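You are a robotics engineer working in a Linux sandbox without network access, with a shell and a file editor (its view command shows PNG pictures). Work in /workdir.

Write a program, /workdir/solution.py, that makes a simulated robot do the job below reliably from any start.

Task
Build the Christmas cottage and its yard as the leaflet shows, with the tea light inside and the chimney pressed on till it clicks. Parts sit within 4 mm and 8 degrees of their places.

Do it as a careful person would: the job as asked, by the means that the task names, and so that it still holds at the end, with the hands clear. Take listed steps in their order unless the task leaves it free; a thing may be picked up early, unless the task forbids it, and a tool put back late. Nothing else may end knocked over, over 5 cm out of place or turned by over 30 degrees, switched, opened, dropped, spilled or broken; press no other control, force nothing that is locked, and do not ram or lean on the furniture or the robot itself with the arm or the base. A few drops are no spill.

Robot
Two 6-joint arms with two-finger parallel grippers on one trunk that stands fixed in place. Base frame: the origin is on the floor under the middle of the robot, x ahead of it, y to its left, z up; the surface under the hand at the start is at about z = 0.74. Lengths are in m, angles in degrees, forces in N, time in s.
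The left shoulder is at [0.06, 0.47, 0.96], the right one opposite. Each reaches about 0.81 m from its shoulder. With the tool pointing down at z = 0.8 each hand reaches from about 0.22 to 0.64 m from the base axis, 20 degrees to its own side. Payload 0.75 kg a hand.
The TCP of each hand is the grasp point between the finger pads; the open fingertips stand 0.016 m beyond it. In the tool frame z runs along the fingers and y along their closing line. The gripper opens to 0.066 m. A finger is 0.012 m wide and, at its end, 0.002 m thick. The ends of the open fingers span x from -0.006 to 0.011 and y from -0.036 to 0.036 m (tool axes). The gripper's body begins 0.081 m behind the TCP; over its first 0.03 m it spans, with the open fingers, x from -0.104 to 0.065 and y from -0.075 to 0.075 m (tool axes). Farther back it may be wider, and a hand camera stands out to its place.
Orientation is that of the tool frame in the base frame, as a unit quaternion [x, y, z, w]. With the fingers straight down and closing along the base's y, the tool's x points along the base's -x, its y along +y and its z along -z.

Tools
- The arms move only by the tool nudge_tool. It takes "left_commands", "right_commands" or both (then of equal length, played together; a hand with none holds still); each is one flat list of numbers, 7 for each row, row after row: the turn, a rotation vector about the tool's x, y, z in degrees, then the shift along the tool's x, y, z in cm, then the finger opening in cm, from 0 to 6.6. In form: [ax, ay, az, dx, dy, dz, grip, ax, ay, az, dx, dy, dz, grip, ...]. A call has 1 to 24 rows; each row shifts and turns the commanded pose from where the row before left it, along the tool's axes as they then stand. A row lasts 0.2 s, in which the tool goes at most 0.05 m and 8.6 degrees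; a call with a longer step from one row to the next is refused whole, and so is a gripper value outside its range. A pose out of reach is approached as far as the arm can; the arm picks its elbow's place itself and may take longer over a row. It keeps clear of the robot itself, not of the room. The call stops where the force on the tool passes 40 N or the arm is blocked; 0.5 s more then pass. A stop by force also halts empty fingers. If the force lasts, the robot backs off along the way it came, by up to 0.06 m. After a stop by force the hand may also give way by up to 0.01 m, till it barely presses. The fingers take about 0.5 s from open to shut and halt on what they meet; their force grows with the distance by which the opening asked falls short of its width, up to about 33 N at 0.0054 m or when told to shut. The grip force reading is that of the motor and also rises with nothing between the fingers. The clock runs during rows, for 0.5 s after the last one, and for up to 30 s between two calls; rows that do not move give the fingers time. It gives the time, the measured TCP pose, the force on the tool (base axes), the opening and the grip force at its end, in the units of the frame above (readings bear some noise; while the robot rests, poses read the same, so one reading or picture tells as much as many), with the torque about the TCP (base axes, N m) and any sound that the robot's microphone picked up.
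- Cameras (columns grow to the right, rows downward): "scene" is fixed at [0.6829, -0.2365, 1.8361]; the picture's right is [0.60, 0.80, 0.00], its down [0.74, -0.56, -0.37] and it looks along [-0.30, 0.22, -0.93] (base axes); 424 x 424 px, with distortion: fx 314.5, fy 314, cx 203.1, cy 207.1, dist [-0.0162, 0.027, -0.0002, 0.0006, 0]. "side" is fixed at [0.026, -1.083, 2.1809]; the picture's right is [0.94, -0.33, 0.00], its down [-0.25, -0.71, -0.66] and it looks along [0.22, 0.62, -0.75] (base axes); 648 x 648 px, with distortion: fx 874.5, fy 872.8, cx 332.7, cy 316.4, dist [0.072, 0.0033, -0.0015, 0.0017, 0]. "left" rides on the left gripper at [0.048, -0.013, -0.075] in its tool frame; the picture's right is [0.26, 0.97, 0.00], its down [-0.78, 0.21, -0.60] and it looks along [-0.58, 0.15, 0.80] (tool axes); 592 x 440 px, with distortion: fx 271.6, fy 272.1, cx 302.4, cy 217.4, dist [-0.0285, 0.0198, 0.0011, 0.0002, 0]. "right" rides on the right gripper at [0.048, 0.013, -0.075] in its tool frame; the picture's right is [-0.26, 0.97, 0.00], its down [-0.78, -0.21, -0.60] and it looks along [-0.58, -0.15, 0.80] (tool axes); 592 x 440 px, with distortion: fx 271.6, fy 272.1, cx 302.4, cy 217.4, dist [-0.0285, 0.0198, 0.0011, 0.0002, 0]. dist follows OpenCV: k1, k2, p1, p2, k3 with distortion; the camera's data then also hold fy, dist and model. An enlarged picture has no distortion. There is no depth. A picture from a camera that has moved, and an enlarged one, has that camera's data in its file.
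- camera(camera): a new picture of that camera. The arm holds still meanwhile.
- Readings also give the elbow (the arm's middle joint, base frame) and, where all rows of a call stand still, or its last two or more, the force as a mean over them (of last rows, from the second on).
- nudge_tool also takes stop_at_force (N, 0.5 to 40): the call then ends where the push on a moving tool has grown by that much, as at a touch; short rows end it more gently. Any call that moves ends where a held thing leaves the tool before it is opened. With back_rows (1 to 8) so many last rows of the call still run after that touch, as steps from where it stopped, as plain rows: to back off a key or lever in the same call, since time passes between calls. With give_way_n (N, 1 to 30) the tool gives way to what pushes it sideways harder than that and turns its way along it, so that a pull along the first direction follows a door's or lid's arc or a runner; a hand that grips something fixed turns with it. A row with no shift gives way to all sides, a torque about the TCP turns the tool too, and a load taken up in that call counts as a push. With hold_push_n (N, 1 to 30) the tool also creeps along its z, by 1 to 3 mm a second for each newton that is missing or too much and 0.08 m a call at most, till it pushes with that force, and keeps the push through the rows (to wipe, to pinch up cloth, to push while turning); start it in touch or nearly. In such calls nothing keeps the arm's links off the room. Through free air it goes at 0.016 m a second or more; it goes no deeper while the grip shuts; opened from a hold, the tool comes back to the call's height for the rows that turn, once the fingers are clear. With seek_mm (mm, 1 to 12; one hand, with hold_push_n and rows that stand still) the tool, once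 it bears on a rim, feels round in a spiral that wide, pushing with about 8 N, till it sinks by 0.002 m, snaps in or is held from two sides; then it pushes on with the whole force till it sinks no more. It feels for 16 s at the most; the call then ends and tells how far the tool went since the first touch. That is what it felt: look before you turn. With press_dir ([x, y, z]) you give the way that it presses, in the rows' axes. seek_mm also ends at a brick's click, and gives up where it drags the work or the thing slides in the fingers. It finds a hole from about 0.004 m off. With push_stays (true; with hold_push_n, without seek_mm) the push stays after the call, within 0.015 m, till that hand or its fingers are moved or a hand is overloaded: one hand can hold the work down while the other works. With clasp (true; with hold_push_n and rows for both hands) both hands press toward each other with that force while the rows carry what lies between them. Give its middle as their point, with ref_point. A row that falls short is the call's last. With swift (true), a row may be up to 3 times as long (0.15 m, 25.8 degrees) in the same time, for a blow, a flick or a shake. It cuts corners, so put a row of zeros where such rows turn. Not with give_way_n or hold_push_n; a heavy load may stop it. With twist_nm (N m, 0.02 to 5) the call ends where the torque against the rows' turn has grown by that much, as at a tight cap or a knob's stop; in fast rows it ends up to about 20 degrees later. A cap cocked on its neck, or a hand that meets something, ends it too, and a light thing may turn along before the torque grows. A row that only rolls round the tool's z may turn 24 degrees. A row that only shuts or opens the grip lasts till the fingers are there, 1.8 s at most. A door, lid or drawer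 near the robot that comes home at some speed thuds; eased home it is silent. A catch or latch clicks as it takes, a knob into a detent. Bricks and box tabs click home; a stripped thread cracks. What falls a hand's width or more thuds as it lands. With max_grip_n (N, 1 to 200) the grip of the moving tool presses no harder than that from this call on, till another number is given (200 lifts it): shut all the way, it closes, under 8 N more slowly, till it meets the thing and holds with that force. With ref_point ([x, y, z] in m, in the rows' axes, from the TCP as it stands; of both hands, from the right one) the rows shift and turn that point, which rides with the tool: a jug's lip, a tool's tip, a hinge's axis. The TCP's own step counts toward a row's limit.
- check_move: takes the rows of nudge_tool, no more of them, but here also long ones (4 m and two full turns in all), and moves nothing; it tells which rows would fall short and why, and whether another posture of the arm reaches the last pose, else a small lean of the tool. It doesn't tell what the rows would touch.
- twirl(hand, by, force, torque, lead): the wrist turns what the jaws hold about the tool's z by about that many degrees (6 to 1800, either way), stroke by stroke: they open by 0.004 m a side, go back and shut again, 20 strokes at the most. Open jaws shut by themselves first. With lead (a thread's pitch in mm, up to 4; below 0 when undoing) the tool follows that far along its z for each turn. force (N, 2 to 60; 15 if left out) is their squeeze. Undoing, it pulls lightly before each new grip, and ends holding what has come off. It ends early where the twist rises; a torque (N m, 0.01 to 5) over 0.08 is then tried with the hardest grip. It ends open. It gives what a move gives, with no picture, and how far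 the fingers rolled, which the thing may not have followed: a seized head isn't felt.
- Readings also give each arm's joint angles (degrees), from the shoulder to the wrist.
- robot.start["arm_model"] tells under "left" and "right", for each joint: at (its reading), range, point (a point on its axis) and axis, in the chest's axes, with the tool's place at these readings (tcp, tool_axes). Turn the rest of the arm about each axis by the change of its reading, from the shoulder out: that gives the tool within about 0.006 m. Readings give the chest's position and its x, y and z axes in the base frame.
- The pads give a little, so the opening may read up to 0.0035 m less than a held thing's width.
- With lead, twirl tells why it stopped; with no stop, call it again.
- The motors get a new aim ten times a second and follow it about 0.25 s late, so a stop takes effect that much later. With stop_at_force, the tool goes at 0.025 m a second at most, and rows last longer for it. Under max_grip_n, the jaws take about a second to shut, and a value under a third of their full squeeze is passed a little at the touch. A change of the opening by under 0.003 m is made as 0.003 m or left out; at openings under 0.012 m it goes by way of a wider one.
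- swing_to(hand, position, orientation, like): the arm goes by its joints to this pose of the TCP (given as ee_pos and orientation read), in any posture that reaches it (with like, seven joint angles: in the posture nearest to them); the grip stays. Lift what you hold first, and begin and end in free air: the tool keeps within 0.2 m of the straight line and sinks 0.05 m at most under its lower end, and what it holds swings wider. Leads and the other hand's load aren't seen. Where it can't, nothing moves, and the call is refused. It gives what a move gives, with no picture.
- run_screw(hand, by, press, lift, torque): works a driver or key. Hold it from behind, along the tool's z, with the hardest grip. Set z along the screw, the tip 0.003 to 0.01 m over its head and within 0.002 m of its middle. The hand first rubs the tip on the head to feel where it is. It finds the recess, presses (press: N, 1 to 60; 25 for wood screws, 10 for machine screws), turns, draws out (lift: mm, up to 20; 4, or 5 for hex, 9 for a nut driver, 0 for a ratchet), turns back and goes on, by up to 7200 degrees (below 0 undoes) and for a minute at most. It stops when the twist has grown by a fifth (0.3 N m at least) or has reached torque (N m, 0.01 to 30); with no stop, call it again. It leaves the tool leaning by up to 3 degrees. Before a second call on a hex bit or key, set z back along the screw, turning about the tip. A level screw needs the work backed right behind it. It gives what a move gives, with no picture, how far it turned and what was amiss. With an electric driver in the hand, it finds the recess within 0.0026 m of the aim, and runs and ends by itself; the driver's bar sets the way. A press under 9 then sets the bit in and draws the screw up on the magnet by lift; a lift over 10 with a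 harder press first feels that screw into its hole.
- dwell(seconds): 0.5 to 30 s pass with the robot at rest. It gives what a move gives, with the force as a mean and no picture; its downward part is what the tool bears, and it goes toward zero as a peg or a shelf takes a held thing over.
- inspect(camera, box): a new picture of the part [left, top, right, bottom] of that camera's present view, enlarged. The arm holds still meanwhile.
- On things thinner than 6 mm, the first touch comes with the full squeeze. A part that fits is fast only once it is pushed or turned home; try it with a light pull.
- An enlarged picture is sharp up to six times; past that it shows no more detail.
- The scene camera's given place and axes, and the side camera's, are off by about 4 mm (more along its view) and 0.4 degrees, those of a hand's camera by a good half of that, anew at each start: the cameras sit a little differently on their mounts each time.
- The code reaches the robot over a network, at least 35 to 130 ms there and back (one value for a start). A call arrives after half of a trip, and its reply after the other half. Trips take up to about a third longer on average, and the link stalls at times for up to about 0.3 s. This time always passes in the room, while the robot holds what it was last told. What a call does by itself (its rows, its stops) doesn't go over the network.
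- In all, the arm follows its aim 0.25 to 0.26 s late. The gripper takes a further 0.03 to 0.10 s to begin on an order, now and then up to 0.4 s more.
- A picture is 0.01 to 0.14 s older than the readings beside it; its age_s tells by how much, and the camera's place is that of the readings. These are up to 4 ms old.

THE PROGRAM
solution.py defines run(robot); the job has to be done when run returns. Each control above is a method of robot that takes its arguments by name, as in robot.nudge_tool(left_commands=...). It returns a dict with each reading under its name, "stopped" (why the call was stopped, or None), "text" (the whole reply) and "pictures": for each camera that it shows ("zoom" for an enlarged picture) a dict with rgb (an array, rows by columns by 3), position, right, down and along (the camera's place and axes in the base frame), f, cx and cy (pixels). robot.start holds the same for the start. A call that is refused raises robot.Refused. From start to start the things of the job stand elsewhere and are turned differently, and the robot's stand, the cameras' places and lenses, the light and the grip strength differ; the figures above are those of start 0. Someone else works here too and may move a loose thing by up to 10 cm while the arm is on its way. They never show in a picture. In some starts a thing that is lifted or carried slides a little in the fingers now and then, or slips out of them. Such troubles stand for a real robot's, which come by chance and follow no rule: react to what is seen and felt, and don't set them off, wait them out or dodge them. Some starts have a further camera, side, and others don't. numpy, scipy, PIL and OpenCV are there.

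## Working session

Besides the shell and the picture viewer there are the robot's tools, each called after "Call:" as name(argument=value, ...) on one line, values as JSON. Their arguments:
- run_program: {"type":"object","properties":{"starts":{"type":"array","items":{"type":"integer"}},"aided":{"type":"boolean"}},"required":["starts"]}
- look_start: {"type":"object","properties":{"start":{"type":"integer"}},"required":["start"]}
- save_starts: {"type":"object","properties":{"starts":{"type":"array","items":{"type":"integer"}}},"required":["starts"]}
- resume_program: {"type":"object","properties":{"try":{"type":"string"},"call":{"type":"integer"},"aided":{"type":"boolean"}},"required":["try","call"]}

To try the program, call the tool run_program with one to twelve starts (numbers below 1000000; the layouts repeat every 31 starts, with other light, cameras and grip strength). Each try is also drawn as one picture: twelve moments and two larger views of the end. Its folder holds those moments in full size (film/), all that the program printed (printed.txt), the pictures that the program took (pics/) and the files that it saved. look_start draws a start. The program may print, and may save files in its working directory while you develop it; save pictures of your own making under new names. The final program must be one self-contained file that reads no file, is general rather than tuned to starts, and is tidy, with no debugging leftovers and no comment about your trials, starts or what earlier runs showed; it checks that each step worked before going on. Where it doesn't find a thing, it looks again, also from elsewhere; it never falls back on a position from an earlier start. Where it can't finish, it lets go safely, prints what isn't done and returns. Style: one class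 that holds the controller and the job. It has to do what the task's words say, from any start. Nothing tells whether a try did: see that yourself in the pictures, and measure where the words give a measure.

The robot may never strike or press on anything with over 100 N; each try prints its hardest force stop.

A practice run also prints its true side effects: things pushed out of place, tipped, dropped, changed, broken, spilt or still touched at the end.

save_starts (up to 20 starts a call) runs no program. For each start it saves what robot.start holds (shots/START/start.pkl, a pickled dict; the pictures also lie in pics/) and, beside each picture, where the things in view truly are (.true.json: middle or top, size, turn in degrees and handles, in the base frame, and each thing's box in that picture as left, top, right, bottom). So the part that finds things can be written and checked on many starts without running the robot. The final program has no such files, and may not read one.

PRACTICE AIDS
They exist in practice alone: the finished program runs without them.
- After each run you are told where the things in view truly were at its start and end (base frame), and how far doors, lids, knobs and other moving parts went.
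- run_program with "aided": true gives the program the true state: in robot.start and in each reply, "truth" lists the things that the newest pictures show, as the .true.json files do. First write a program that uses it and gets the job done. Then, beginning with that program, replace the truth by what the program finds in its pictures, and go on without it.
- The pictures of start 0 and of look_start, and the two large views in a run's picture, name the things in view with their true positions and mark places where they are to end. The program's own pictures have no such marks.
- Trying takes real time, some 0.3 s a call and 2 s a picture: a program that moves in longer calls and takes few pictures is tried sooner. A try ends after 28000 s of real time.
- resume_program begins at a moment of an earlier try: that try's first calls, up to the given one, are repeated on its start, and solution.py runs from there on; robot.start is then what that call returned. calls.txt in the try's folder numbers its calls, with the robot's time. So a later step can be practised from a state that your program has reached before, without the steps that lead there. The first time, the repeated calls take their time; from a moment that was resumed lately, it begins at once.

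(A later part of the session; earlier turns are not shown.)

```bash
cd /workdir && cat src/f_find.py src/g_handle.py
```

```text
    # ------------------------------------------------------------ finding the kit

    def family(self, item):
        """The item and all that stands on it."""
        return [item] + [member for other in self.things.values() if other.parent is item for member in self.family(other)]

    def relocate(self, item, frame, spread, parent=None):
        """Notes that the item, with all that stands on it, is somewhere else."""
        members, change = self.family(item), frame @ inverse(item.pose)
        self.put(item, frame, spread, parent)
        for member in members[1:]:
            self.put(member, change @ member.pose, SEATED, member.parent)

    def measure_table(self, shot):
        """Finds the table's edges, and so the wall to its left."""
        proof = evidence(shot.views[0], [thing("backdrop", flat(550, 0, 520))])
        row, column, plain = cells(proof, TABLE_GRID)
        cost = proof.cost[row, column]
        green = plain & (cost[..., MATERIAL["table"]] < np.minimum(cost[..., MATERIAL["hand"]], 1.4))
        green = ndimage.binary_opening(green, iterations=3)
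        (right, top), (left, _) = np.percentile(TABLE_GRID[green][:, 1:] / MM, [0.5, 99.5], axis=0)
        near = np.percentile(TABLE_GRID[0, green.argmax(1)[green.any(1)], 0], 20) / MM
        self.fixed = [fixture(box("table", (near, 1200), (right, left), (top - 30, top))),
                      fixture(box("snow", (0, 1200), (left + 18, left + 100), (top - 30, top + 600), False)), BENCH]

    def measure_leaflet(self, shots):
        """Rules out the space in which the leaflet stands: the largest patch of the table that is hidden in all shots."""
        seen, bare = np.zeros((2,) + TABLE_GRID.shape[:2], bool)
        for shot in shots:
            proof = evidence(self.aimed(shot).views[0], self.others())
            row, column, plain = cells(proof, TABLE_GRID)
            seen |= plain
            bare |= plain & (proof.cost[row, column, MATERIAL["table"]] < 1.2)
        inside = (outside(self.fixed[0].shape.solids[0], TABLE_GRID - 0.02 * Z + 0.05 * Y) < 0) & (TABLE_GRID[..., 1] > -0.2)
        hidden = seen & inside & ~ndimage.binary_opening(bare, iterations=2) & (TABLE_GRID[..., 0] < 0.9)
        labels, count = ndimage.label(ndimage.binary_opening(hidden, np.ones((9, 9))))
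        if count:
            patch = TABLE_GRID[labels == 1 + np.bincount(labels.ravel())[1:].argmax()] / MM
            foot = patch[patch[:, 0] < patch[:, 0].min() + 120]
            foot = foot[ConvexHull(foot[:, :2]).vertices]
            self.fixed.append(fixture(solid("hand", [point + [x, y, z] for point in foot for y in (-15, 15)
                                                     for x, z in ((-8, 0), (80, 320), (300, 320), (300, 0))], False)))

    def options(self, item, shots, near=None, reach=0.16):
        """Where the shots' colours suggest that a thing is: anywhere on the table, or near a point."""
        members, table = self.family(item), self.fixed[0].shape.solids[0]
        proofs = [evidence(view, self.others(*members)) for shot in shots for view in self.aimed(shot).views[1:] or shot.views]
        region = np.c_[table.low[:2], np.minimum(table.high[:2], [0.62 if item.kind in BOARDS else 0.82, 1])]
        if near is not None:
            region = np.clip(near[:2], region[:, 0], region[:, 1])[:, None] + [-reach, reach]
        boards = [] if item.kind in BOARDS else [self.things[name] for name in BOARDS]
        scale, distinct = np.array([1, 1, 2, 0.04, 0.04, 0.04]), []
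        for option in likely_poses(proofs, members, self.fixed[:1] + boards, region, stances(item.kind), -1 if boards else -0.2):
            borne = outside(table, carry(option.pose, item.shape.middle) * [1, 1, 0] + [0, 0.01, TABLE_TOP - 0.015]) < 0
            if borne and option.share > 0.1 and all(norm(difference(item.kind, option.pose, other.pose) * scale) > 0.015 for other in distinct):
                distinct.append(option)
        return distinct

    def find_board(self, item, shots, near=None):
        """Finds the base, the rack or the board; the edges of it and of what stands on it tell which way round it is."""
        options, best = self.options(item, shots, near), Record(share=0.6, pose=None)
        turned = [option.pose @ flat(0, 0, 0, yaw) for option in options[:2] for yaw in (90, 180, 270)]
        before = item.pose
        for frame in [option.pose for option in options[:4]] + turned + [option.pose for option in options[4:12]]:
            self.relocate(item, frame, ROUGHLY)
            fits = [self.fit(shot, self.family(item)) for shot in shots]
            share = sum(fit.found.sum() for fit in fits) / (sum(fit.seen.sum() for fit in fits) + 30)
            if share > best.share:
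                best = Record(share=share, pose=frame)
            if share > 0.72:
                break
        item.sure = best.pose is not None
        self.relocate(item, best.pose if item.sure else before, ROUGHLY)
        for shot in shots * item.sure:
            self.observe(shot, self.family(item))

    def overview(self, *corners):
        """The scene camera's picture, enlarged round these points of the table, or else over each half of it."""
        shot = self.shoot("scene")
        for points in [corners] if corners else [[(x, y * side, 0.76) for x in (0.26, 0.76) for y in (-0.1, 0.6)] for side in (1, -1)]:
            self.enlarge(shot, np.array(points))
        return shot

    def outlook(self, index):
        """Pictures of the whole table from the scene camera and from both hands, which look from elsewhere each time."""
        for arm in self.arms.values():
            x, y, distance, elevation, azimuth = OUTLOOKS[index % len(OUTLOOKS)]
            side = SIDE[arm.hand]
            tool = eye_pose(arm, np.array([x, y * side, 0.75]), distance, elevation, -azimuth * side)
            if arm.synced:
                self.travel(arm, tool)
            else:
                self.swing(arm, tool)
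        return [self.overview(), *map(self.shoot, SIDE)]

    def spot(self, item, shots, wrong=()):
        """Notes where a loose part most likely is, leaving out the places where it was looked for in vain."""
        options = [option for option in self.options(item, shots) if option.share > 0.2
                   and all(norm(carry(option.pose, item.shape.middle) - place) > 0.04 for place in wrong)]
        self.relocate(item, options[0].pose if options else NOWHERE, spread_of(5, 10))
        return bool(options)

    def survey(self):
        """Finds the table, the boards with their stock, and roughly the loose parts."""
        for arm in self.arms.values():
            self.calibrate(arm)
        for name in BOARDS + LOOSE:
            item = self.add(name, name, NOWHERE, SEATED)
            for member, kind, place in STOCK.get(name, ()):
                self.add(member, kind, NOWHERE @ flat(*place), SEATED, item)
        first = self.overview()
        for index in range(len(OUTLOOKS)):
            shots = self.outlook(index)
            if not self.fixed:
                self.measure_table(shots[0])
            for name in BOARDS:
                if not self.things[name].sure:
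                    self.find_board(self.things[name], shots)
            if all(self.things[name].sure for name in BOARDS):
                break
        else:
            raise Trouble("the base, the rack or the board can't be found")
        for shot in shots:
            self.observe(shot, list(self.things.values()))
        self.measure_table(self.aimed(shots[0]))
        shots += [first] + self.outlook(index + 1)
        for shot in shots[-3:]:
            self.observe(shot, [item for item in self.things.values() if item.sure])
        self.measure_leaflet(shots)
        for name in LOOSE:
            self.spot(self.things[name], shots)

    def pinpoint(self, item):
        """Looks closely from two sides at where a part is thought to be, and finds just how it lies there."""
        target, shots, axis = middle_of(item), [], None
        box_around = target + lattice(*[(step * (item.shape.radius + 0.02), 1) for step in np.eye(3)]) * [1, 1, 0.6]
        for _ in range(2):
            arm = self.watch_from([view for arm in self.arms.values() if not arm.load
                                   for view in self.viewpoints(arm, [item], target, 0.14 + item.shape.radius, axis, elevation=45)])
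            if arm:
                shots.append(self.shoot(arm.hand))
                self.observe(shots[-1], [other for other in self.things.values() if other.sure and other is not item])
                axis = np.cross(Z, target - self.enlarge(shots[-1], box_around).views[0].pose[:3, 3])
        shots.append(self.overview(*box_around))
        views, best = [shot.views[-1] for shot in shots], Record(merit=0.9, pose=None)
        options = self.options(item, shots, target, 0.05)
        for option in options[:5] + [Record(pose=item.pose, share=0.35, score=options[0].score if options else 1)]:
            upright = option.pose[2, 2] > 0.9999
            spread = spread_of((4, 4, 1), (0.7, 0.7, 5)) if upright else spread_of((4, 4, 2), 8)
            fit = align(views, self.others(item), [moved(item, option.pose)], spread, np.zeros(6), (16, 10, 6, 4))
            share = fit.found[0] / (fit.seen[0] + 10)
            merit = share + option.share * option.score / (options or [option])[0].score
            self.note("%.2f/%.2f/%.2f" % (option.share, option.score * 1e3, share))
            if merit > best.merit and share > 0.3:
                best = Record(merit=merit, pose=twisted(option.pose, fit.change))
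        item.sure = best.pose is not None
        if item.sure:
            self.relocate(item, best.pose, spread_of(2, 3))
        return shots

    def locate(self, item):
        """Finds a part that is loose or has moved: first where it was, then all over the table."""
        wrong = []
        for index in range(len(OUTLOOKS) + 2):
            if item.pose[2, 3] > 0:
                wrong.append(middle_of(item))
                self.pinpoint(item)
                if item.sure:
                    return
            shots = self.outlook(index)
            for shot in shots:
                self.observe(shot, [other for other in self.things.values() if other.sure])
            self.spot(item, shots, wrong[1:])
        raise Trouble(f"the {item.name} can't be found")

    def look(self, arms, focus, close=None):
        """Corrects the estimate by these hands' pictures, enlarged round some points if they are given.

        A thing of the focus that doesn't show where it is expected is looked for around there. Gives those not found.
        """
        shares = {}
        for arm in arms:
            shot = self.shoot(arm.hand)
            if close is not None:
                self.enlarge(shot, close)
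            targets = [item for item in self.things.values() if item.sure]
            found = self.observe(shot, targets)
            for size in (3, 9):
                amiss = [item for item in focus if max(found.get(item.name, 1), shares.get(item.name, 0)) < 0.55]
                for item in amiss:
                    self.unsettle(item, size)
                if amiss:
                    found = self.observe(shot, targets)
            shares = {name: max(found.get(name, 0), shares.get(name, 0)) for name in {*found, *shares}}
        return [item.name for item in focus if shares.get(item.name, 1) < 0.55]

    def unsettle(self, item, size):
        """Allows for a thing's having slid by about that many millimetres, in the fingers or on what bears it."""
        if item.holder:
            reach = lever(item.hold[:3, 3] - PADS)
            self.loosen(item, size ** 2 * reach @ spread_of((1, 0.2, 1), (0.5, 1.5, 0.5)) @ reach.T)
        else:
            self.loosen(item, size ** 2 * (spread_of((1, 1, 0), (0, 0, 0.4)) if item.kind in BOARDS else spread_of(0.7, 1)))

    # ------------------------------------------------------------ handling a part

    def confirm(self, arms, focus, close=None):
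        """Looks, and gives up the step if a thing of the focus is not where it should be."""
        for name in self.look(arms, focus, close):
            if not self.things[name].holder:
                self.things[name].sure = False
            raise Trouble(f"the {name} is not where it was expected")

    def close_on(self, arm, item, grip):
        """Shuts the fingers on a part, which they centre between them."""
        middle = pose(None, PADS)
        off = twist_between(middle, inverse(arm.tool) @ item.pose @ grip.pose @ middle) * [1, 0, 1, 0, 1, 0]
        self.set_grip(arm, 0, max_grip_n=PARTS[item.kind].squeeze)
        self.log("closed", item.name, arm.opening * 1e3, grip.width * 1e3, off * U)
        if not max(grip.width - 0.009, 0.0012) < arm.opening < grip.width + 0.006:
            self.set_grip(arm, grip.opening)
            return False
        if item.holder:
            item.holder.load = None
        item.hold, item.holder, item.grip, item.parent = twisted(middle, off) @ inverse(grip.pose @ middle), arm, grip, None
        arm.load, item.done = item, False
        self.clicked &= item.kind != "chimney"
        self.refresh()
        self.rebind(item, self.slopes(None, 0 * Z), spread_of(0.2, 0.5))
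        self.unsettle(item, 1.2)
        return True

    def take(self, item, link):
        arm, grip, parent = link.arm, link.grip, item.parent
        within = inverse(item.pose) @ link.frame @ grip.pose
        grip = altered(grip, pose=within, opening=link.opening)
        arm.grip = grip.opening
        self.travel(arm, shifted(item.pose @ within, 0.045 * Z), room=[item.pose @ within])
        self.confirm([arm], [parent, item] if parent else [item], skin_of(item))
        self.move(arm, shifted(item.pose @ within, 0.016 * Z), pace=0.015)
        self.move(arm, shifted(item.pose @ within, 0.006 * Z), pace=0.01)
        self.move(arm, item.pose @ within, pace=0.006)
        self.settle(arm, item.pose @ within, 1.8 * MM, 2)
        if parent:
            self.unsettle(parent, 2)
        if not self.close_on(arm, item, grip):
            item.sure = False
            raise Trouble(f"the fingers missed the {item.name}")
        self.move(arm, shifted(arm.tool, 0.02 * Z), pace=0.008, rest=0, free=False)
        housed = parent is self.things["base"]
        self.move(arm, shifted(arm.tool, max(0.025, housed * PARTS[item.kind].entry) * Z), pace=0.015, rest=2)

    def hand_over(self, item, meeting):
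        """Passes the held part to the other hand."""
        giver, taker, opening = item.holder, self.partner(item.holder), item.grip.opening
        self.travel(giver, meeting.frame @ inverse(item.hold))
        taker.grip = meeting.grip.opening
        self.travel(taker, backed(item.pose @ meeting.grip.pose, 0.06), alone=True)
        self.unsettle(item, 2)
        self.confirm([giver, taker], [item], skin_of(item))
        self.move(taker, backed(item.pose @ meeting.grip.pose, 0.025), pace=0.015)
        self.look([taker], [item])
        self.move(taker, backed(item.pose @ meeting.grip.pose, 0.008), pace=0.01)
        self.move(taker, item.pose @ meeting.grip.pose, pace=0.006)
        self.settle(taker, item.pose @ meeting.grip.pose, 1.5 * MM, 3)
        passed = self.close_on(taker, item, meeting.grip)
        if passed:
            self.set_grip(giver, opening)
        leaving = giver if passed else taker
        self.move(leaving, backed(leaving.tool, 0.06), pace=0.015, rest=2)
        if not passed:
            raise Trouble(f"the other hand missed the {item.name}")
        self.confirm([giver, taker], [item], skin_of(item))

    def fit_in(self, item, parent, link):
        """Sets the held part into its seat and lets it go. The other hand watches."""
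        arm, helper, entry = item.holder, self.partner(item.holder), PARTS[item.kind].entry
        spot, base = inverse(parent.pose) @ link.frame, self.things["base"]
        support = base if parent.name == "roof" else parent
        feet = item.shape.skin[item.shape.skin[:, 2] < item.shape.skin[:, 2].min() + MM]

        def over(height, aside=0 * Z):
            return shifted(parent.pose @ spot, height * Z + aside) @ inverse(item.hold)

        def error():
            return twist_between(parent.pose @ spot, item.pose)

        def entered():
            heights = (carry(item.pose, feet) - carry(parent.pose @ spot, feet))[:, 2]
            return error()[2] < max(entry - 0.0035, 0.0025) and (item.kind in FLAT_FOOTED or heights.max() < entry - 0.002)

        def look(close=False, size=0):
            mouth = carry(shifted(parent.pose @ spot, entry * Z), item.shape.skin[item.shape.skin[:, 2] < 0.02])
            self.unsettle(support, min(size, 0.7))
            self.unsettle(item, size)
            self.confirm(watchers, [support, item], np.vstack([mouth, skin_of(item)]) if close else None)

        self.travel(arm, over(entry + 0.03), room=[over(0)])
        busy = [piece for height in (0, entry + 0.03) for piece in arm_things(arm.hand, over(height), link.opening)]
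        views = self.viewpoints(helper, [moved(item, shifted(link.frame, height * Z)) for height in (entry, 0)],
                                link.frame[:3, 3] + (entry + feet[0, 2]) * Z, 0.2, over(0)[:3, 1], busy)
        watchers = [helper, arm] if self.watch_from(views, alone=True) else [arm]
        look(size=2)
        link = self.easiest(arm, item, [parent.pose @ spot], self.held_grip(item), entry + 0.01)
        if not link:
            raise Trouble(f"the {item.name} sits badly in the fingers")
        drift = 0 * Z
        for attempt in range(16):
            aside = turn(Z * 2.4 * attempt) @ X * 0.8 * MM * (attempt > 7) - drift
            self.move(arm, over(entry + 0.013), pace=0.01, rest=2)
            if attempt % 4 == 0:
                look(close=True)
            for height in (0.008, 0.003):
                self.move(arm, over(entry + height, aside), pace=0.005)
            self.log("hover", error() * U)
            self.move(arm, over(entry - 0.0015, aside), pace=0.003, free=False)
            self.log("touch", error() * U)
            drift += 0.25 * error()[:3] * [1, 1, 0]
            self.press(arm, arm.aim, 4.5)
            self.log("press", error() * U)
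            sunk = entered()
            if sunk and np.ptp(feet[:, 0]) > 0.05:
                look(size=1.5)
                self.log("level", error() * U)
            if entered() and self.lower(arm, over, error, look):
                break
            self.move(arm, shifted(arm.tool, (entry + 0.02 - error()[2]) * Z), pace=0.008, rest=0, free=False)
            if sunk or attempt % 4 == 1:
                look(size=1)
        else:
            raise Trouble(f"the {item.name} doesn't go in")
        self.let_go(arm, link.opening, parent)
        self.unsettle(support, 1)
        self.confirm(watchers, [support, item], skin_of(item))
        self.log("RESULT", item.name, error() * U)

    def lower(self, arm, over, error, look):
        """Lowers a part that has begun to go in; tells whether it got down to its seat."""
        jams, enough = 0, (0.0015, 0.004, 0.005) if PARTS[arm.load.kind].round else (0.0015, 0.002, 0.0025)
        while jams < 3:
            height = error()[2] - 0.012 if error()[2] > 0.016 else -0.002 - 0.0015 * jams
            self.move(arm, over(height), pace=0.006, free=False)
            self.log("lower", height * 1e3, error() * U)
            if height < 0 or error()[2] > height + 0.004:
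                look(size=0.7)
                self.log("lowered", error() * U)
                if error()[2] < enough[jams]:
                    return True
                if norm(error()[3:]) > 5 * DEG and not PARTS[arm.load.kind].round:
                    break
                jams += 1
        return False

    def press_home(self, item):
        """Presses the chimney down with the shut fingers, ever harder, till it is heard to click."""
        top = item.shape.skin[:, 2].max()
        grips = [Record(pose=grip_pose(Z * (top + 0.006), 0, 0, tilt), width=0, opening=0.006) for tilt in (0, 15, -15, 30, -30, 45, -45)]
        links = [self.easiest(arm, item, ways_round(item.pose, 24), grip, 0.04) for arm in self.arms.values() for grip in grips]
        if not any(links):
            raise Trouble(f"the {item.name} can't be pressed")
        link = min(filter(None, links), key=lambda link: link.cost - 6 * (link.frame @ link.grip.pose)[2, 2] ** 2)
        arm, within = link.arm, inverse(item.pose) @ link.frame @ link.grip.pose
        arm.grip = 0.04
        self.travel(arm, shifted(item.pose @ within, 0.035 * Z), room=[item.pose @ within])
        self.confirm([arm], [self.things["base"], item], skin_of(item))
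        arm.grip = 0.004
        for height in (0.01, 0, -0.007):
            self.move(arm, shifted(item.pose @ within, height * Z), pace=0.006, free=height >= 0)
        start = arm.aim
        for force in (6, 12, 18, 24, 30, 36):
            reply = self.press(arm, start, force)
            self.log("home", force, (inverse(item.pose) @ arm.tool @ inverse(within))[:3, 3] * 1e3, reply[arm.hand + "_ft_force"])
            if self.clicked or reply["stopped"] or carry(arm.tool, 0.017 * Z)[2] < item.pose[2, 3] + top - 0.01:
                break
        self.press(arm, start, 0)
        arm.grip = 0.04
        self.move(arm, shifted(item.pose @ within, 0.035 * Z), pace=0.012, rest=2, free=False)
        self.unsettle(item, 2)
        self.confirm([arm], [self.things["base"], item], skin_of(item))
        self.log("HOME", error := difference(item.kind, self.things["roof"].pose @ flat(0, 0, 60.5), item.pose) * U)

    def set_down(self, item, link):
        """Puts the held part down on level ground."""
        arm = item.holder
        self.travel(arm, shifted(link.frame, 0.04 * Z) @ inverse(item.hold), room=[link.frame @ inverse(item.hold)])
        self.unsettle(item, 2)
        self.look([arm], [item], skin_of(item))
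        for height in (0.012, -0.001):
            self.move(arm, shifted(link.frame, height * Z) @ inverse(item.hold), pace=0.006, free=height > 0)
        self.let_go(arm, link.opening)
        self.confirm([arm], [item], skin_of(item))

    def let_go(self, arm, opening, parent=None):
        """Opens the fingers and draws them up, clear of the part."""
        item = self.unload(arm, spread_of(1.5, 2), parent)
        self.set_grip(arm, opening)
        rise = skin_of(item)[:, 2].max() - carry(arm.tool, PADS)[2] + 0.025
        self.move(arm, shifted(arm.tool, min(rise, 0.04) * Z), pace=0.012, rest=2)
```

```bash
cd /workdir && cat src/h_job.py dev/devkit.py dev/exp15.py
```

```text
    # ------------------------------------------------------------ the job

    def seated(self, item, parent, spot):
        error = difference(item.kind, parent.pose @ spot, item.pose)
        return not item.holder and norm(error[:2]) < 3 * MM and abs(error[2]) < 3.5 * MM and norm(error[3:]) < 6 * DEG

    def plan_for(self, item, seat):
        return self.plan(item, ways_round(seat, PARTS[item.kind].turns), PARTS[item.kind].entry + 0.02)

    def plan_aside(self, item):
        """A plan that takes a part away from the base, to stand or lie there."""
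        for around in ([0.45, -0.5], [0.45, -0.3], [0.4, 0.4]):
            for place in islice(self.free_places(item, np.array(around), 0.04), 1):
                level, goals = skin_of(moved(item, place))[:, 2].min(), ways_round(place, 12) * (item.kind in FLAT_FOOTED)
                for yaw in range(0, 360, 30) if item.kind not in ("tea light", "roof") else ():
                    for frame in ways_round(flat(0, 0, 0, yaw) @ pose(turn(X * (104 if "tree" in item.kind else 92) * DEG)), 4):
                        lying = moved(item, frame)
                        goals.append(shifted(frame, np.r_[(place[:3, 3] - middle_of(lying))[:2], level - skin_of(lying)[:, 2].min()]))
                plan = self.plan(item, goals, 0.04, care=0.1)
                if plan:
                    return plan
        return None

    def bring(self, item, planner):
        """Gets a part into the hand that can take it to its goal, and gives the last link of the plan."""
        for _ in range(8):
            plan = planner()
            if not plan:
                raise Trouble(f"no grip takes the {item.name} to its place")
            if not item.holder:
                self.take(item, plan.start)
            elif plan.meeting:
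                self.hand_over(item, plan.meeting)
            elif not plan.stopover:
                return plan.end
            elif plan.board:
                self.fit_in(item, plan.board, plan.end)
            else:
                self.set_down(item, plan.end)
        raise Trouble(f"the {item.name} doesn't get into a useful grip")

    def recover(self):
        """After some trouble: takes the hands up out of the work, and makes sure of the robot's command."""
        for arm in self.arms.values():
            if gap(self.bulk(arm, arm.tool), self.others(arm.load), 0.015) < 0.015 or not arm.synced:
                self.follow(arm, self.raised(arm, arm.tool, arm.tool[2, 3] + 0.05) or [arm.joints], 0.015, free=False)
            if not arm.synced:
                self.swing(arm, tool_at(arm.hand, arm.joints))

    def persist(self, step, *arguments):
        """Tries a step till it says that it is done; a board that has been lost is found again first."""
        reason = "it doesn't stay done"
        for attempt in range(TRIES):
            try:
                for board in map(self.things.get, BOARDS):
                    for index in range(len(OUTLOOKS)):
                        if not board.sure:
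                            self.find_board(board, self.outlook(index))
                if step(*arguments):
                    return
            except Trouble as trouble:
                reason = trouble
                self.log("TROUBLE", trouble)
                self.recover()
                for arm in self.arms.values():
                    self.spread[arm.slot, arm.slot] += 0.01 * attempt * ARM_SPREAD
        raise Trouble(reason)

    def build(self, name, parent, spot):
        """Does one step of the leaflet; tells whether the part is now in its place."""
        item, parent = self.things[name], self.things[parent]
        for piece in (parent, item):
            if not piece.sure:
                self.locate(piece)
        if not self.seated(item, parent, spot):
            if not self.plan_for(item, parent.pose @ spot):
                self.make_room(item, parent.pose @ spot)
            self.fit_in(item, parent, self.bring(item, lambda: self.plan_for(item, parent.pose @ spot)))
        if name == "chimney" and not self.clicked and self.seated(item, parent, spot):
            self.press_home(item)
        item.done = self.seated(item, parent, spot) and (name != "chimney" or self.clicked)
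        if item.done:
            self.put(item, item.pose, SEATED, parent)
        return item.done

    def lay_aside(self, item):
        """Puts a part out of the way."""
        if not item.sure:
            self.locate(item)
        self.log("ASIDE", item.name)
        self.set_down(item, self.bring(item, lambda: self.plan_aside(item)))
        return True

    def make_room(self, item, seat):
        """For a part that can't be taken to its seat: lays aside a neighbour that hinders it, or else the part itself."""
        for other in map(self.things.get, LOOSE + ("snowman", "lamp")):
            if not (item.holder or other is item or other.done) and gap([other], [item, moved(item, seat)], 0.09) < 0.09:
                frame, other.pose = other.pose, NOWHERE
                hinders, other.pose = self.plan_for(item, seat), frame
                if hinders:
                    return self.persist(self.lay_aside, other)
        return self.persist(self.lay_aside, item)

    def think_ahead(self):
        """Lays aside the loose parts that the cottage would put out of reach before their turn."""
        seats, built = {"base": self.things["base"].pose}, []
        for name, parent, spot in STEPS:
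            item, seats[name] = self.things[name], seats[parent] @ spot
            if name in LOOSE[1:] and gap([item], built, 0.12) < 0.12:
                room, self.fixed = self.fixed, self.fixed + built
                plan, self.fixed = self.plan_for(item, seats[name]), room
                if not plan or plan.start.cost > 5:
                    with suppress(Trouble):
                        self.persist(self.lay_aside, item)
            built.append(thing(item.kind, seats[name]))

    def in_the_way(self, shift, items):
        """Those of these things that the base would come too near, were it slid by that much."""
        base = self.things["base"]
        swept = [moved(base, shifted(base.pose, share * shift)) for share in (1, 0.75, 0.5, 0.25)]
        return (item for item in items if gap(swept, [item], 0.012) < np.clip(gap([base], [item], 0.012) - 2 * MM, -5 * MM, 0.01))

    def best_shift(self, names):
        """The shift that takes the base past these things, as near as can be to where both hands reach all of it."""
        base, table = self.things["base"], self.fixed[0].shape.solids[0]
        near = table.low[0] - 0.02 + base.pose[0, 3] - skin_of(base)[:, 0].min()
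        ideal = np.array([max(near, 0.375), 0.04, base.pose[2, 3]]) - base.pose[:3, 3]
        shifts = sorted(ideal + lattice((0.01 * X, 20), (0.01 * Y, 12)), key=lambda shift: norm((shift - ideal) * [1.5, 1, 1]))
        return next((shift for shift in shifts
                     if shift[0] >= ideal[0] and not any(self.in_the_way(shift, map(self.things.get, names)))), 0 * Z)

    def clear_way(self):
        """Lays aside the loose parts that would keep the base from being slid."""
        shift = self.best_shift(BOARDS[1:])
        if norm(shift - self.best_shift(BOARDS[1:] + LOOSE)) > 0.025:
            for item in list(self.in_the_way(shift, map(self.things.get, LOOSE))):
                self.persist(self.lay_aside, item)

    def draw_base(self):
        """Slides the base by its ring toward where both hands reach all of it; tells whether it was there already."""
        base, shift = self.things["base"], self.best_shift(BOARDS[1:] + LOOSE)
        self.log("drag", base.pose[:3, 3], shift)
        if norm(shift) < 0.025:
            return True
        ring = base.pose @ flat(0, 35)
        choices = [(self.strain(arm, tool) + self.strain(arm, shifted(tool, shift)) + ((tilt - 15) / 25) ** 2, arm, tool)
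                   for arm in self.arms.values() for spin in range(0, 360, 15) for tilt in (0, 15, 30, 45)
                   for tool in [ring @ grip_pose(Z * 5 * MM * np.sin(tilt * DEG), 0, spin, tilt)]]
        cost, arm, tool = next((choice for choice in sorted(choices, key=lambda choice: choice[0]) if all(
            gap(arm_things(choice[1].hand, shifted(choice[2], share * shift), WIDE), self.others(base, self.fixed[0]), 0.01) >= 0.01
            for share in (0, 0.5, 1))), (np.inf, None, None))
        if cost == np.inf:
            return True
        within, arm.grip = inverse(base.pose) @ tool, WIDE
        self.travel(arm, shifted(tool, 0.05 * Z), room=[tool, shifted(tool, shift)])
        self.confirm([arm], [base])
        self.move(arm, shifted(base.pose @ within, 0.015 * Z), pace=0.015)
        self.move(arm, shifted(base.pose @ within, 0.005 * Z), pace=0.01)
        self.move(arm, shifted(base.pose @ within, -0.001 * Z), pace=0.005, free=False)
        self.set_grip(arm, 0, max_grip_n=200)
        for item in map(self.things.get, LOOSE):
            item.sure &= gap([base], [item], 0.012) >= 0.012
        start = arm.tool
        self.log("ring", arm.opening * 1e3)
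        if arm.opening > 0.04:
            self.move(arm, shifted(start, shift + 0.008 * unit(shift)), pace=0.01, free=False)
            self.relocate(base, shifted(base.pose, (arm.tool - start)[:3, 3] * [1, 1, 0]), ROUGHLY)
        self.set_grip(arm, WIDE)
        self.move(arm, shifted(arm.tool, 0.08 * Z), rest=2)
        self.confirm([arm], [base])
        return False


    def review(self):
        """Looks the whole work over from both sides, and notes which parts don't show in their places."""
        base, shares = self.things["base"], {}
        parts = self.family(base)[1:]
        for arm in self.arms.values():
            if self.watch_from(self.viewpoints(arm, self.family(base), base.pose[:3, 3] + 0.03 * Z, 0.3, elevation=50)):
                for item in parts:
                    self.unsettle(item, 1)
                for name, share in self.observe(self.enlarge(self.shoot(arm.hand), skin_of(base)), self.family(base)).items():
                    shares[name] = max(share, shares.get(name, 0))
        for name, parent, spot in STEPS:
            item = self.things[name]
            self.log("REVIEW", name, shares.get(name, -1.0), difference(item.kind, self.things[parent].pose @ spot, item.pose) * U)
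            item.sure = shares.get(name, 1) > 0.4
            item.done = item.sure and self.seated(item, self.things[parent], spot)
        return True

    def assemble(self):
        self.survey()
        self.log("SURVEYED")
        for item in map(self.things.get, LOOSE[1:]):
            with suppress(Trouble):
                self.locate(item)
        with suppress(Trouble):
            self.clear_way()
        self.persist(self.draw_base)
        self.think_ahead()
        for _ in range(2):
            for step in self.left_to_do():
                self.persist(self.build, *step)
            self.persist(self.review)

    def left_to_do(self):
        return [step for step in STEPS if step[0] not in self.things or not self.things[step[0]].done]

    def finish(self):
        """Puts down what the hands still hold, and takes them clear."""
        for arm in self.arms.values():
            with suppress(Trouble):
                if arm.load:
                    self.persist(self.lay_aside, arm.load)
        for arm in self.arms.values():
            with suppress(Trouble):
                self.travel(arm, self.rest_pose(arm))

    def work(self):
        try:
            self.assemble()
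        except (Trouble, self.robot.Refused) as trouble:
            print(f"Stopped: {trouble}.")
        self.finish()
        missing = [name for name, _, _ in self.left_to_do()]
        print(f"Not in place: {', '.join(missing)}." if missing else "The cottage and its yard are built.")
import pickle,time,os,traceback
np.set_printoptions(precision=2,suppress=True,linewidth=200)
U=np.array([1e3]*3+[1/DEG]*3)
def draw(view,things,targets=None,scale=1,spacing=3):
    im=cv2.resize(np.clip(view.rgb[...,::-1],0,255).astype(np.uint8),None,fx=scale,fy=scale,interpolation=cv2.INTER_CUBIC)
    e=outline(view,things,targets or things,spacing)
    if not len(e.points): return im
    off,sure=find_edges(view,e,2.5)
    for p,o,s in zip(project(view,e.points),off,sure):
        c=(0,255,0) if s>0.1 and abs(o)<1.6 else (255,0,255)
        q=np.round((p+0.5)*scale-0.5).astype(int); im[max(q[1],0):q[1]+1+(scale>1),max(q[0],0):q[0]+1+(scale>1)]=c
    return im
class Counted:
    def __init__(s,robot): s.r=robot; s.start=robot.start; s.Refused=robot.Refused; s.n=0; s.truth={}; s.t=0; s.last=robot.start
    def __getattr__(s,name):
        f=getattr(s.r,name)
        def call(**k):
            s.n+=1; r=f(**k); s.t=r.get('time_s',s.t); s.last=r; return r
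        return call
class Dev(Builder):
    def __init__(s,robot):
        s.logf=open('log.txt','w'); s.moves=[]; s.k=0; s.t0=time.time(); s.keep=True
        if {'left','right'}<=set(robot.start.get('pictures') or ()): super().__init__(Counted(robot))
        else: s.robot=Counted(robot)
    def log(s,*a):
        print('[%d %.0fs]'%(s.robot.n,s.robot.t),*[('%.2f'%x if isinstance(x,float) else x) for x in a],file=s.logf,flush=True)
    def note(s,t): s.notes=getattr(s,'notes',[])+[t]
    def send(s,arm,aims,rest=0,**o):
        before=(arm.aim.copy(),arm.joints.copy()); r=super().send(arm,aims,rest,**o)
        s.moves.append((arm.hand,before,aims,arm.aim.copy(),arm.joints.copy(),o,r['stopped']))
        return r
    def read(s,r):
        extra=[l for l in r['text'].split('\n') if not l.startswith(('time_s','left_','right_','chest','head pan','left joints','right joints','stops so far'))]
        if s.robot.n and extra: s.log('  reply',extra,*([r['left_ft_force'],r['right_ft_force']] if r['stopped'] else []))
        return super().read(r)
    def hand_over(s,item,meeting):
        super().hand_over(item,meeting); s.log('passed',item.name)
    def fit(s,shot,targets,others=None):
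        r=super().fit(shot,targets,others); s.lastfit=(r,targets); return r
    def observe(s,shot,targets,others=None):
        got=super().observe(shot,targets,others); r,T=s.lastfit; d=r.change.reshape(-1,6)*U
        s.log('  see#%d'%s.k,shot.camera[0],'sur %.1f'%np.sqrt(r.change@np.linalg.solve(r.expected,r.change)),' '.join('%s%s:%d/%d(%.1f)'%('' if got.get(t.name,0)>=.55 else '~',t.name[:4]+t.name[-1]*t.name[-1].isdigit(),f,n,norm(x[:3])) for t,f,n,x in zip(T,r.found,r.seen,d) if n>=12 and (t.holder or t.name in BOARDS or t.name==getattr(s,'current','') or f<.55*n)),
              ' '.join('!%s:%.2f'%(t.name,got[t.name]) for t in targets if not any(t is u for u in T) and t.name in got))
        if s.keep:
            s.aimed(shot); os.makedirs('see',exist_ok=True)
            cv2.imwrite('see/%03d.jpg'%s.k,np.hstack([draw(v,others+targets if others else s.others(),targets)[:min(u.size[1] for u in shot.views)] for v in shot.views]),[1,90])
            if len(shot.views)>1 and shot.arm:
                v=shot.views[-1]; s.dump('see/%03d.pkl'%s.k,Record(view=Record(**{**vars(v),'rgb':cv2.imencode('.jpg',v.rgb.astype(np.uint8),[1,96])[1]}),things={n:moved(t,t.pose) for n,t in s.things.items()},fixed=s.fixed,held=[t.name for t in s.things.values() if t.holder]))
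        s.k+=1
        return got
    def plan(s,item,*a,**k):
        t=time.process_time(); p=super().plan(item,*a,**k); tl=lambda g:'%d/r%d'%(np.degrees(np.arctan2(-g.pose[2,0],-g.pose[2,2])),g.rank)
        s.log('PLAN',item.name,'%.1fs'%(time.process_time()-t),*(('start',p.start.arm.hand,tl(p.start.grip),float(p.start.cost),'end',p.end.arm.hand,tl(p.end.grip),float(p.end.cost),'meet %s %.1f'%(tl(p.meeting.grip),p.meeting.cost) if p.meeting else 'STOP %s'%(p.end.frame[:3,3]*1e3).round() if p.stopover else '','= %.1f'%p.cost) if p else ('none',)))
        return p
    def pinpoint(s,item):
        before=item.pose; shots=super().pinpoint(item); s.aimed(shots[-1]); os.makedirs('see',exist_ok=True)
        cv2.imwrite('see/pin%03d.jpg'%s.k,np.hstack([draw(h.views[-1],s.others(),[item])[:424] for h in shots]),[1,90])
        s.log('PIN#%d'%s.k,item.name,item.sure,middle_of(item)*1e3,'tilt %.0f'%np.degrees(np.arccos(item.pose[2,2].clip(-1,1))),*getattr(s,'notes',[])); s.notes=[]
        s.pin=(item.name,before,shots); s.save('pin'); del s.pin; s.k+=1
        return shots
    def dump(s,path,obj):
        class P(pickle.Pickler):
            def persistent_id(p,o): return next((k for k,v in SHAPES.items() if v is o),None) if isinstance(o,Record) and hasattr(o,'solids') else None
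        with open(path,'wb') as f: P(f).dump(obj)
    def save(s,name):
        s.dump('cp_%s_%d.pkl'%(name.replace(' ',''),s.robot.n),(s.robot.n,{k:v for k,v in vars(s).items() if k not in('robot','logf')}))
    def restore(s,path):
        class Up(pickle.Unpickler):
            def persistent_load(p,k): return SHAPES[k]
        n,d=Up(open(path,'rb')).load(); d.pop('t0'); vars(s).update(d); s.robot.n=n
def truths(reply):
    t=reply.get('truth') or []
    return t['things'] if isinstance(t,dict) else t
def run(robot):
    b=Dev(robot)
    try: body(b)
    except Exception: traceback.print_exc(file=b.logf); print('EXC')
    b.save('end')
def body(b):
    b.survey(); b.save('survey')
    for item in map(b.things.get, LOOSE[1:]):
        b.current=item.name
        try: b.locate(item)
        except Trouble as t: b.log('NOT FOUND',t)
    b.save('located')
    try: b.clear_way()
    except Trouble as t: b.log('NOT CLEARED',t)
    b.persist(b.draw_base); b.save('drag'); b.think_ahead()
    for name,parent,spot in [STEPS[i] for i in ORDER]:
        b.current=name; b.log('=====',name,'%.0fs real'%(time.time()-b.t0))
        try:
            b.persist(b.build,name,parent,spot); b.save(name)
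        except Trouble as t:
            b.log('GAVE UP',name,t); b.save('fail'+name)
            for a in b.arms.values():
                if a.load: b.persist(b.lay_aside,a.load)
    if len(ORDER)==18: b.persist(b.review)
    b.finish()
ORDER=list(range(18))
```

```bash
cd /workdir && cat src/b_shapes.py
```

```text
# ---------------------------------------------------------------- shapes, in millimetres

COLOURS = {
    "hand": (56, 56, 56), "table": (110, 122, 110), "board": (148, 132, 112), "snow": (198, 198, 198),
    "floor": (189, 167, 134), "stone": (153, 148, 142), "hole": (33, 33, 33), "brass": (174, 150, 108),
    "walnut": (87, 68, 59), "pane": (165, 136, 82), "door": (98, 46, 40), "slate": (91, 102, 94),
    "pine": (150, 128, 98), "wax": (200, 198, 188), "flame": (190, 162, 100), "brick": (152, 87, 74),
    "iron": (65, 63, 63), "tip": (52, 52, 52), "green": (62, 78, 64), "pink": (139, 98, 96), "red": (102, 54, 52),
    "board side": (84, 73, 63), "snow side": (122, 122, 121),
}
MATERIAL = {name: index for index, name in enumerate(COLOURS)}
PALETTE = np.array(list(COLOURS.values()), float)
BRISTLY = [MATERIAL[name] for name in ("green", "pink", "red")]


def solid(material, corners, traced=True):
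    """A convex body: its bounding planes, its triangles, and points along its edges."""
    corners = np.asarray(corners, float) * MM
    hull = ConvexHull(corners)
    _, first, face = np.unique(np.round(hull.equations, 6) + 0.0, axis=0, return_index=True, return_inverse=True)
    planes, marks = hull.equations[first], []
    for index, triangle in enumerate(hull.simplices):
        for corner, other in enumerate(hull.neighbors[index]):
            if other > index and face[other] != face[index]:
                start, end = corners[np.delete(triangle, corner)]
                length = norm(end - start)
                count = int(np.ceil(length / (1.5 * MM)))
                marks += [np.r_[start + (end - start) * (step + 0.5) / count, (end - start) / length,
                                planes[face[index], :3], planes[face[other], :3], length / count,
                                MATERIAL[material]] for step in range(count)]
    low, high = corners.min(0), corners.max(0)
    return Record(material=MATERIAL[material], planes=planes, corners=corners[hull.vertices], low=low, high=high,
                  middle=(low + high) / 2, radius=norm(corners - (low + high) / 2).max(), marks=np.array(marks),
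                  triangles=corners[hull.simplices], normals=hull.equations[:, :3], area=hull.area, traced=traced)


def outside(body, points):
    """About how far points lie outside a convex body."""
    return (points @ body.planes[:, :3].T + body.planes[:, 3]).max(-1)


def patches(solids, count=240):
    """Samples of the outer surface, as rows of: point, normal times area, material."""
    rows, random, whole = [], np.random.default_rng(0), sum(body.area for body in solids)
    for body in solids:
        number = max(int(count * body.area / whole), 4)
        sizes = np.cumsum(norm(np.cross(*np.diff(body.triangles, axis=1).transpose(1, 0, 2))))
        chosen = np.searchsorted(sizes, (np.arange(number) + 0.5) / number * sizes[-1])
        points = np.einsum("nk,nkd->nd", random.dirichlet(np.ones(3), number), body.triangles[chosen])
        bare = np.all([outside(other, points + 0.05 * MM * body.normals[chosen]) > 0 for other in solids], 0)
        rows.append(np.c_[points, body.normals[chosen] * body.area / number, np.full(number, body.material)][bare])
    return np.vstack(rows)


def box(material, xs, ys, zs, traced=True):
    return solid(material, [(x, y, z) for x in xs for y in ys for z in zs], traced)


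def lathe(material, profile, x=0.0, y=0.0, sides=24, traced=True):
    """A body of revolution, from (radius, height) pairs."""
    angles = (np.arange(sides) + 0.5) * 2 * np.pi / sides
    return solid(material, [(x + r * np.cos(a), y + r * np.sin(a), z) for r, z in profile for a in angles], traced)


def ball(material, radius, height):
    return lathe(material, [(radius * np.cos(a), height + radius * np.sin(a)) for a in np.arange(-80, 81, 16) * DEG])


def peg(radius, x=0.0, material="pine"):
    return lathe(material, [(radius - 1, -12), (radius, -11), (radius, 0)], x, sides=16)


def bore(radius, x, y):
    return lathe("hole", [(radius, 0), (radius, 0.1)], x, y, sides=16)


def socket(x, y):
    return box("hole", (x - 5.2, x + 5.2), (y - 5.2, y + 5.2), (0, 0.1))


def slab(material, outline, thickness):
    """A flat body, from its outline in x and z."""
    return solid(material, [(x, side * thickness / 2, z) for x, z in outline for side in (-1, 1)])


def shape(*solids):
    marks = np.vstack([body.marks for body in solids if body.traced] or [np.zeros((0, 14))])
    skin = np.vstack([body.corners for body in solids] + [body.marks[:, :3] for body in solids])
    skin = skin[np.unique(np.round(skin / (3 * MM)), axis=0, return_index=True)[1]]
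    middle = (skin.min(0) + skin.max(0)) / 2
    return Record(solids=solids, points=marks[:, 0:3], along=marks[:, 3:6], faces=(marks[:, 6:9], marks[:, 9:12]),
                  length=marks[:, 12], material=marks[:, 13].astype(int),
                  lot=np.arange(len(marks)) * 0.6180339887 % 1, skin=skin, middle=middle,
                  radius=norm(skin - middle).max(), middles=np.array([body.middle for body in solids]),
                  radii=np.array([body.radius for body in solids]), patches=patches(solids))


def plate(material, outline, thickness):
    """A board. Its sides are in shade, and only the edges of its top are sharp."""
    return (solid(material, [(x, y, z) for x, y in outline for z in (-0.1, 0)]),
            solid(material + " side", [(x, y, z) for x, y in outline for z in (-thickness, -0.1)], False))


def window(x, z, width=16.6, height=24.6):
    return [box(material, (x - width / 2 + rim, x + width / 2 - rim), (-depth, depth),
                (z - height / 2 + rim, z + height / 2 - rim)) for material, rim, depth in (("iron", 0, 2.1), ("pane", 1, 2.2))]


def flange(xs, ys):
    """A strip beside a post's groove, whose mouth flares."""
    return solid("walnut", [(x, y, z) for x in xs for y in ys for z in (0, 65)]
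                 + [(np.sign(x) * max(abs(x), 4.4), np.sign(y) * max(abs(y), 4.4), 70) for x in xs for y in ys])


def tree(colour, radius, height):
    return shape(peg(3.5), lathe("pine", [(11, 0), (11, 13.5)]), lathe("pine", [(2, 13.5), (2, 18.5)], sides=6),
                 lathe(colour, [(radius, 18.5), (1.5, height)]))


SOCKETS = [(-53, -2), (53, -2), (53, 72), (-53, 72)]
YARD_HOLES = {"green tree": (-103, 62), "pink tree": (-100, -20), "red tree": (103, 55),
              "snowman": (92, -35), "lamp": (-35, -48)}
BOARD_HOLES = {"green tree": (-90, 95), "pink tree": (-5, 95), "red tree": (80, 95),
               "snowman": (-15, 0), "lamp": (-90, 0)}
OUTLINE = [(sx * x, sy * y) for x, y in ((130, 94), (122, 102)) for sx in (-1, 1) for sy in (-1, 1)]
SQUARE = [(x, y) for x in (-135, 135) for y in (-140, 140)]
STONE = [(10.3 * np.sin(a), -8 * np.cos(a)) for a in np.arange(7) * 2 * np.pi / 7]

FINGER = np.array([(x, y, z) for xs, ys, z in (((-3, 10), (-0.5, 2.5), 17.5), ((-19, 24), (2, 21), -32),
                                               ((-26, 33), (3, 29), -58), ((-22, 28), (3, 29), -90))
                   for x in xs for y in ys])
FINGERTIP = np.array([(-1.2, 0, 17.2), (8.8, 0, 17.2), (-1.2, 1.4, 17.2), (8.8, 1.4, 17.2),
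                      (-17.3, 4.2, -30), (22.3, 4.2, -30), (-17.3, 19.8, -30), (18.75, 19.8, -30)])


def fingertip(side):
    body = solid("tip", FINGERTIP * [1, side, 1])
    body.marks = body.marks[body.marks[:, 2] > -24 * MM]
    return shape(body)


SHAPES = {
    "finger": shape(solid("hand", FINGER, False)),
    "other finger": shape(solid("hand", FINGER * [1, -1, 1], False)),
    "fingertip": fingertip(1), "other fingertip": fingertip(-1),
    "palm": shape(box("hand", (-28, 30), (-76, 76), (-135, -81), False),
                  box("hand", (-106, -28), (-25, 25), (-165, -88), False),
                  box("hand", (-35, 35), (-36, 36), (-240, -135), False)),
    "lens": shape(box("hand", (30, 67), (-29, 29), (-102, -68), False)),
    "forearm": shape(box("hand", (-32, 32), (-32, 32), (-330, 30), False)),
    "backdrop": shape(box("table", (-900, 900), (-900, 900), (200, 220), False)),
    "base": shape(
        *plate("snow", OUTLINE, 20),
        box("floor", (-44, 44), (7, 63), (0, 0.1)),
        lathe("brass", [(23.5, 0), (23.5, 5)], 0, 35),
        *[solid("stone", [(x + u, y + v, z) for u, v in STONE for z in (0, 0.1)])
          for x, y in ((2, -20), (-2, -42), (2, -64), (-2, -86))],
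        *[socket(x, y) for x, y in SOCKETS],
        *[bore(3.8, x, y) for x, y in YARD_HOLES.values()],
        *[bore(3.4, x, -86) for x in (-86, -30, 30, 86)]),
    "rack": shape(*plate("board", SQUARE, 18), *[socket(x, -110) for x in (-100, -34, 32, 98)]),
    "board": shape(*plate("board", SQUARE, 18),
                   *[bore(3.8, x, y) for x, y in BOARD_HOLES.values()],
                   *[bore(3.4, x, y) for x in (47, 103) for y in (-50, -105)]),
    "post": shape(box("walnut", (-9, 4), (-9, 4), (0, 70)), flange((4, 9), (-9, -2.4)), flange((-9, -2.4), (4, 9)),
                  flange((2.4, 9), (2.4, 9)), box("pine", (-4.9, 4.9), (-4.9, 4.9), (-15, 0))),
    "gable": shape(slab("snow", [(-32.2, 0), (32.2, 0), (32.2, 83), (0, 108.2), (-32.2, 83)], 4),
                   *window(0, 37), *window(0, 77.7, 13.6, 13.6)),
    "window wall": shape(box("snow", (-48, 48), (-2, 2), (0, 70)),
                         *[body for x in (-28, 0, 28) for body in window(x, 37)]),
    "door wall": shape(box("snow", (-48, 48), (-2, 2), (0, 70)), box("door", (-11, 11), (-2.5, 2.5), (1.5, 47.5)),
                       *[body for x in (-29, 29) for body in window(x, 37)]),
    "roof": shape(*[solid("slate", [(x, side * y, z) for x in (-70, 70) for y, z in ((58.4, 0), (60.6, 3.5), (0, 50.7), (0, 45.5))])
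                    for side in (-1, 1)],
                  box("walnut", (-70, 70), (-7, 7), (45.5, 60.5)), lathe("pine", [(3.5, 60.5), (3.5, 71.5), (2.5, 72.5)], sides=16)),
    "chimney": shape(lathe("brick", [(8.5, 0), (8.5, 26.5)]), lathe("snow", [(10.5, 26.5), (10.5, 31)]),
                     lathe("hole", [(4, -0.1), (4, 0)], sides=12, traced=False)),
    "tea light": shape(lathe("wax", [(19, 0), (19, 18)]),
                       lathe("flame", [(3, 18), (4.3, 24), (1, 36)], sides=12)),
    "green tree": tree("green", 17.6, 105), "red tree": tree("red", 15.8, 85), "pink tree": tree("pink", 15.6, 68),
    "snowman": shape(peg(3.5), ball("snow", 16, 15), ball("snow", 11.5, 38), lathe("red", [(10.5, 28), (10.5, 32)]),
                     lathe("iron", [(11, 47), (11, 49)]), lathe("iron", [(7, 49), (7.5, 60)])),
    "lamp": shape(peg(3.5, material="iron"), lathe("iron", [(8, 0), (7, 12), (3, 18)]),
                  lathe("iron", [(2.7, 18), (2.7, 60.2)], sides=12), lathe("flame", [(6, 60.2), (8.2, 76.2)]),
                  lathe("iron", [(9.5, 76.2), (9.5, 78.4), (1.5, 85)])),
    "fence": shape(*[box("pine", (x - 4.25, x + 4.25), (-4.25, 4.25), (0, 36)) for x in (-28, 28)],
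                   *[slab("pine", [(x - 3.4, 2), (x + 3.4, 2), (x + 3.4, 28.6), (x, 34.3), (x - 3.4, 28.6)], 5.7) for x in (-14, 0, 14)],
                   *[box("pine", (-36, 36), (-1.2, 1.2), (z - 2, z + 2)) for z in (9, 22.4)],
                   peg(3, -28), peg(3, 28)),
}


def thing(kind, frame, name=None):
    return Record(kind=kind, name=name or kind, shape=SHAPES[kind], pose=frame)


def fixture(body):
    """A part of the room. Only the points of other things are tried against it."""
    return Record(kind="room", name="room", pose=np.eye(4), shape=Record(
        solids=[body], skin=body.corners, middle=body.middle, radius=body.radius, middles=body.middle[None],
        radii=np.array([body.radius])))


def moved(item, frame):
    return Record(kind=item.kind, name=item.name, shape=item.shape, pose=frame)


def fingers(tool, opening):
    return [thing("finger", tool @ pose(None, Y * opening / 2)),
            thing("other finger", tool @ pose(None, -Y * opening / 2))]


def arm_things(hand, tool, opening):
    """The fingers, the palm, the forearm and the camera of an arm whose tool is there."""
    wrist = tool[:3, 3] - HAND * tool[:3, 2]
    joints = joints_for(hand, tool)
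    elbow = shoulder(hand) if joints is None else chain(hand, joints)[1][2]
    return fingers(tool, opening) + [thing("palm", tool), thing("forearm", pose(tip_over(Z, unit(wrist - elbow)), wrist)),
                                     thing("lens", tool)]


def gap(first, second, limit):
    """About how far apart two groups of things are, up to a limit."""
    for one in first:
        for other in second:
            if (norm(carry(one.pose, one.shape.middle) - carry(other.pose, other.shape.middle))
                    > one.shape.radius + other.shape.radius + limit):
                continue
            for hull, probe in ((one, other), (other, one)):
                points = carry(inverse(hull.pose) @ probe.pose, probe.shape.skin)
                low, high = points.min(0), points.max(0)
                for body in hull.shape.solids:
                    if np.all(low < body.high + limit) and np.all(high > body.low - limit):
                        near = points[np.all((points < body.high + limit) & (points > body.low - limit), 1)]
                        if len(near):
                            limit = min(limit, outside(body, near).min())
                            if limit <= 0:
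                                return limit
    return limit
```

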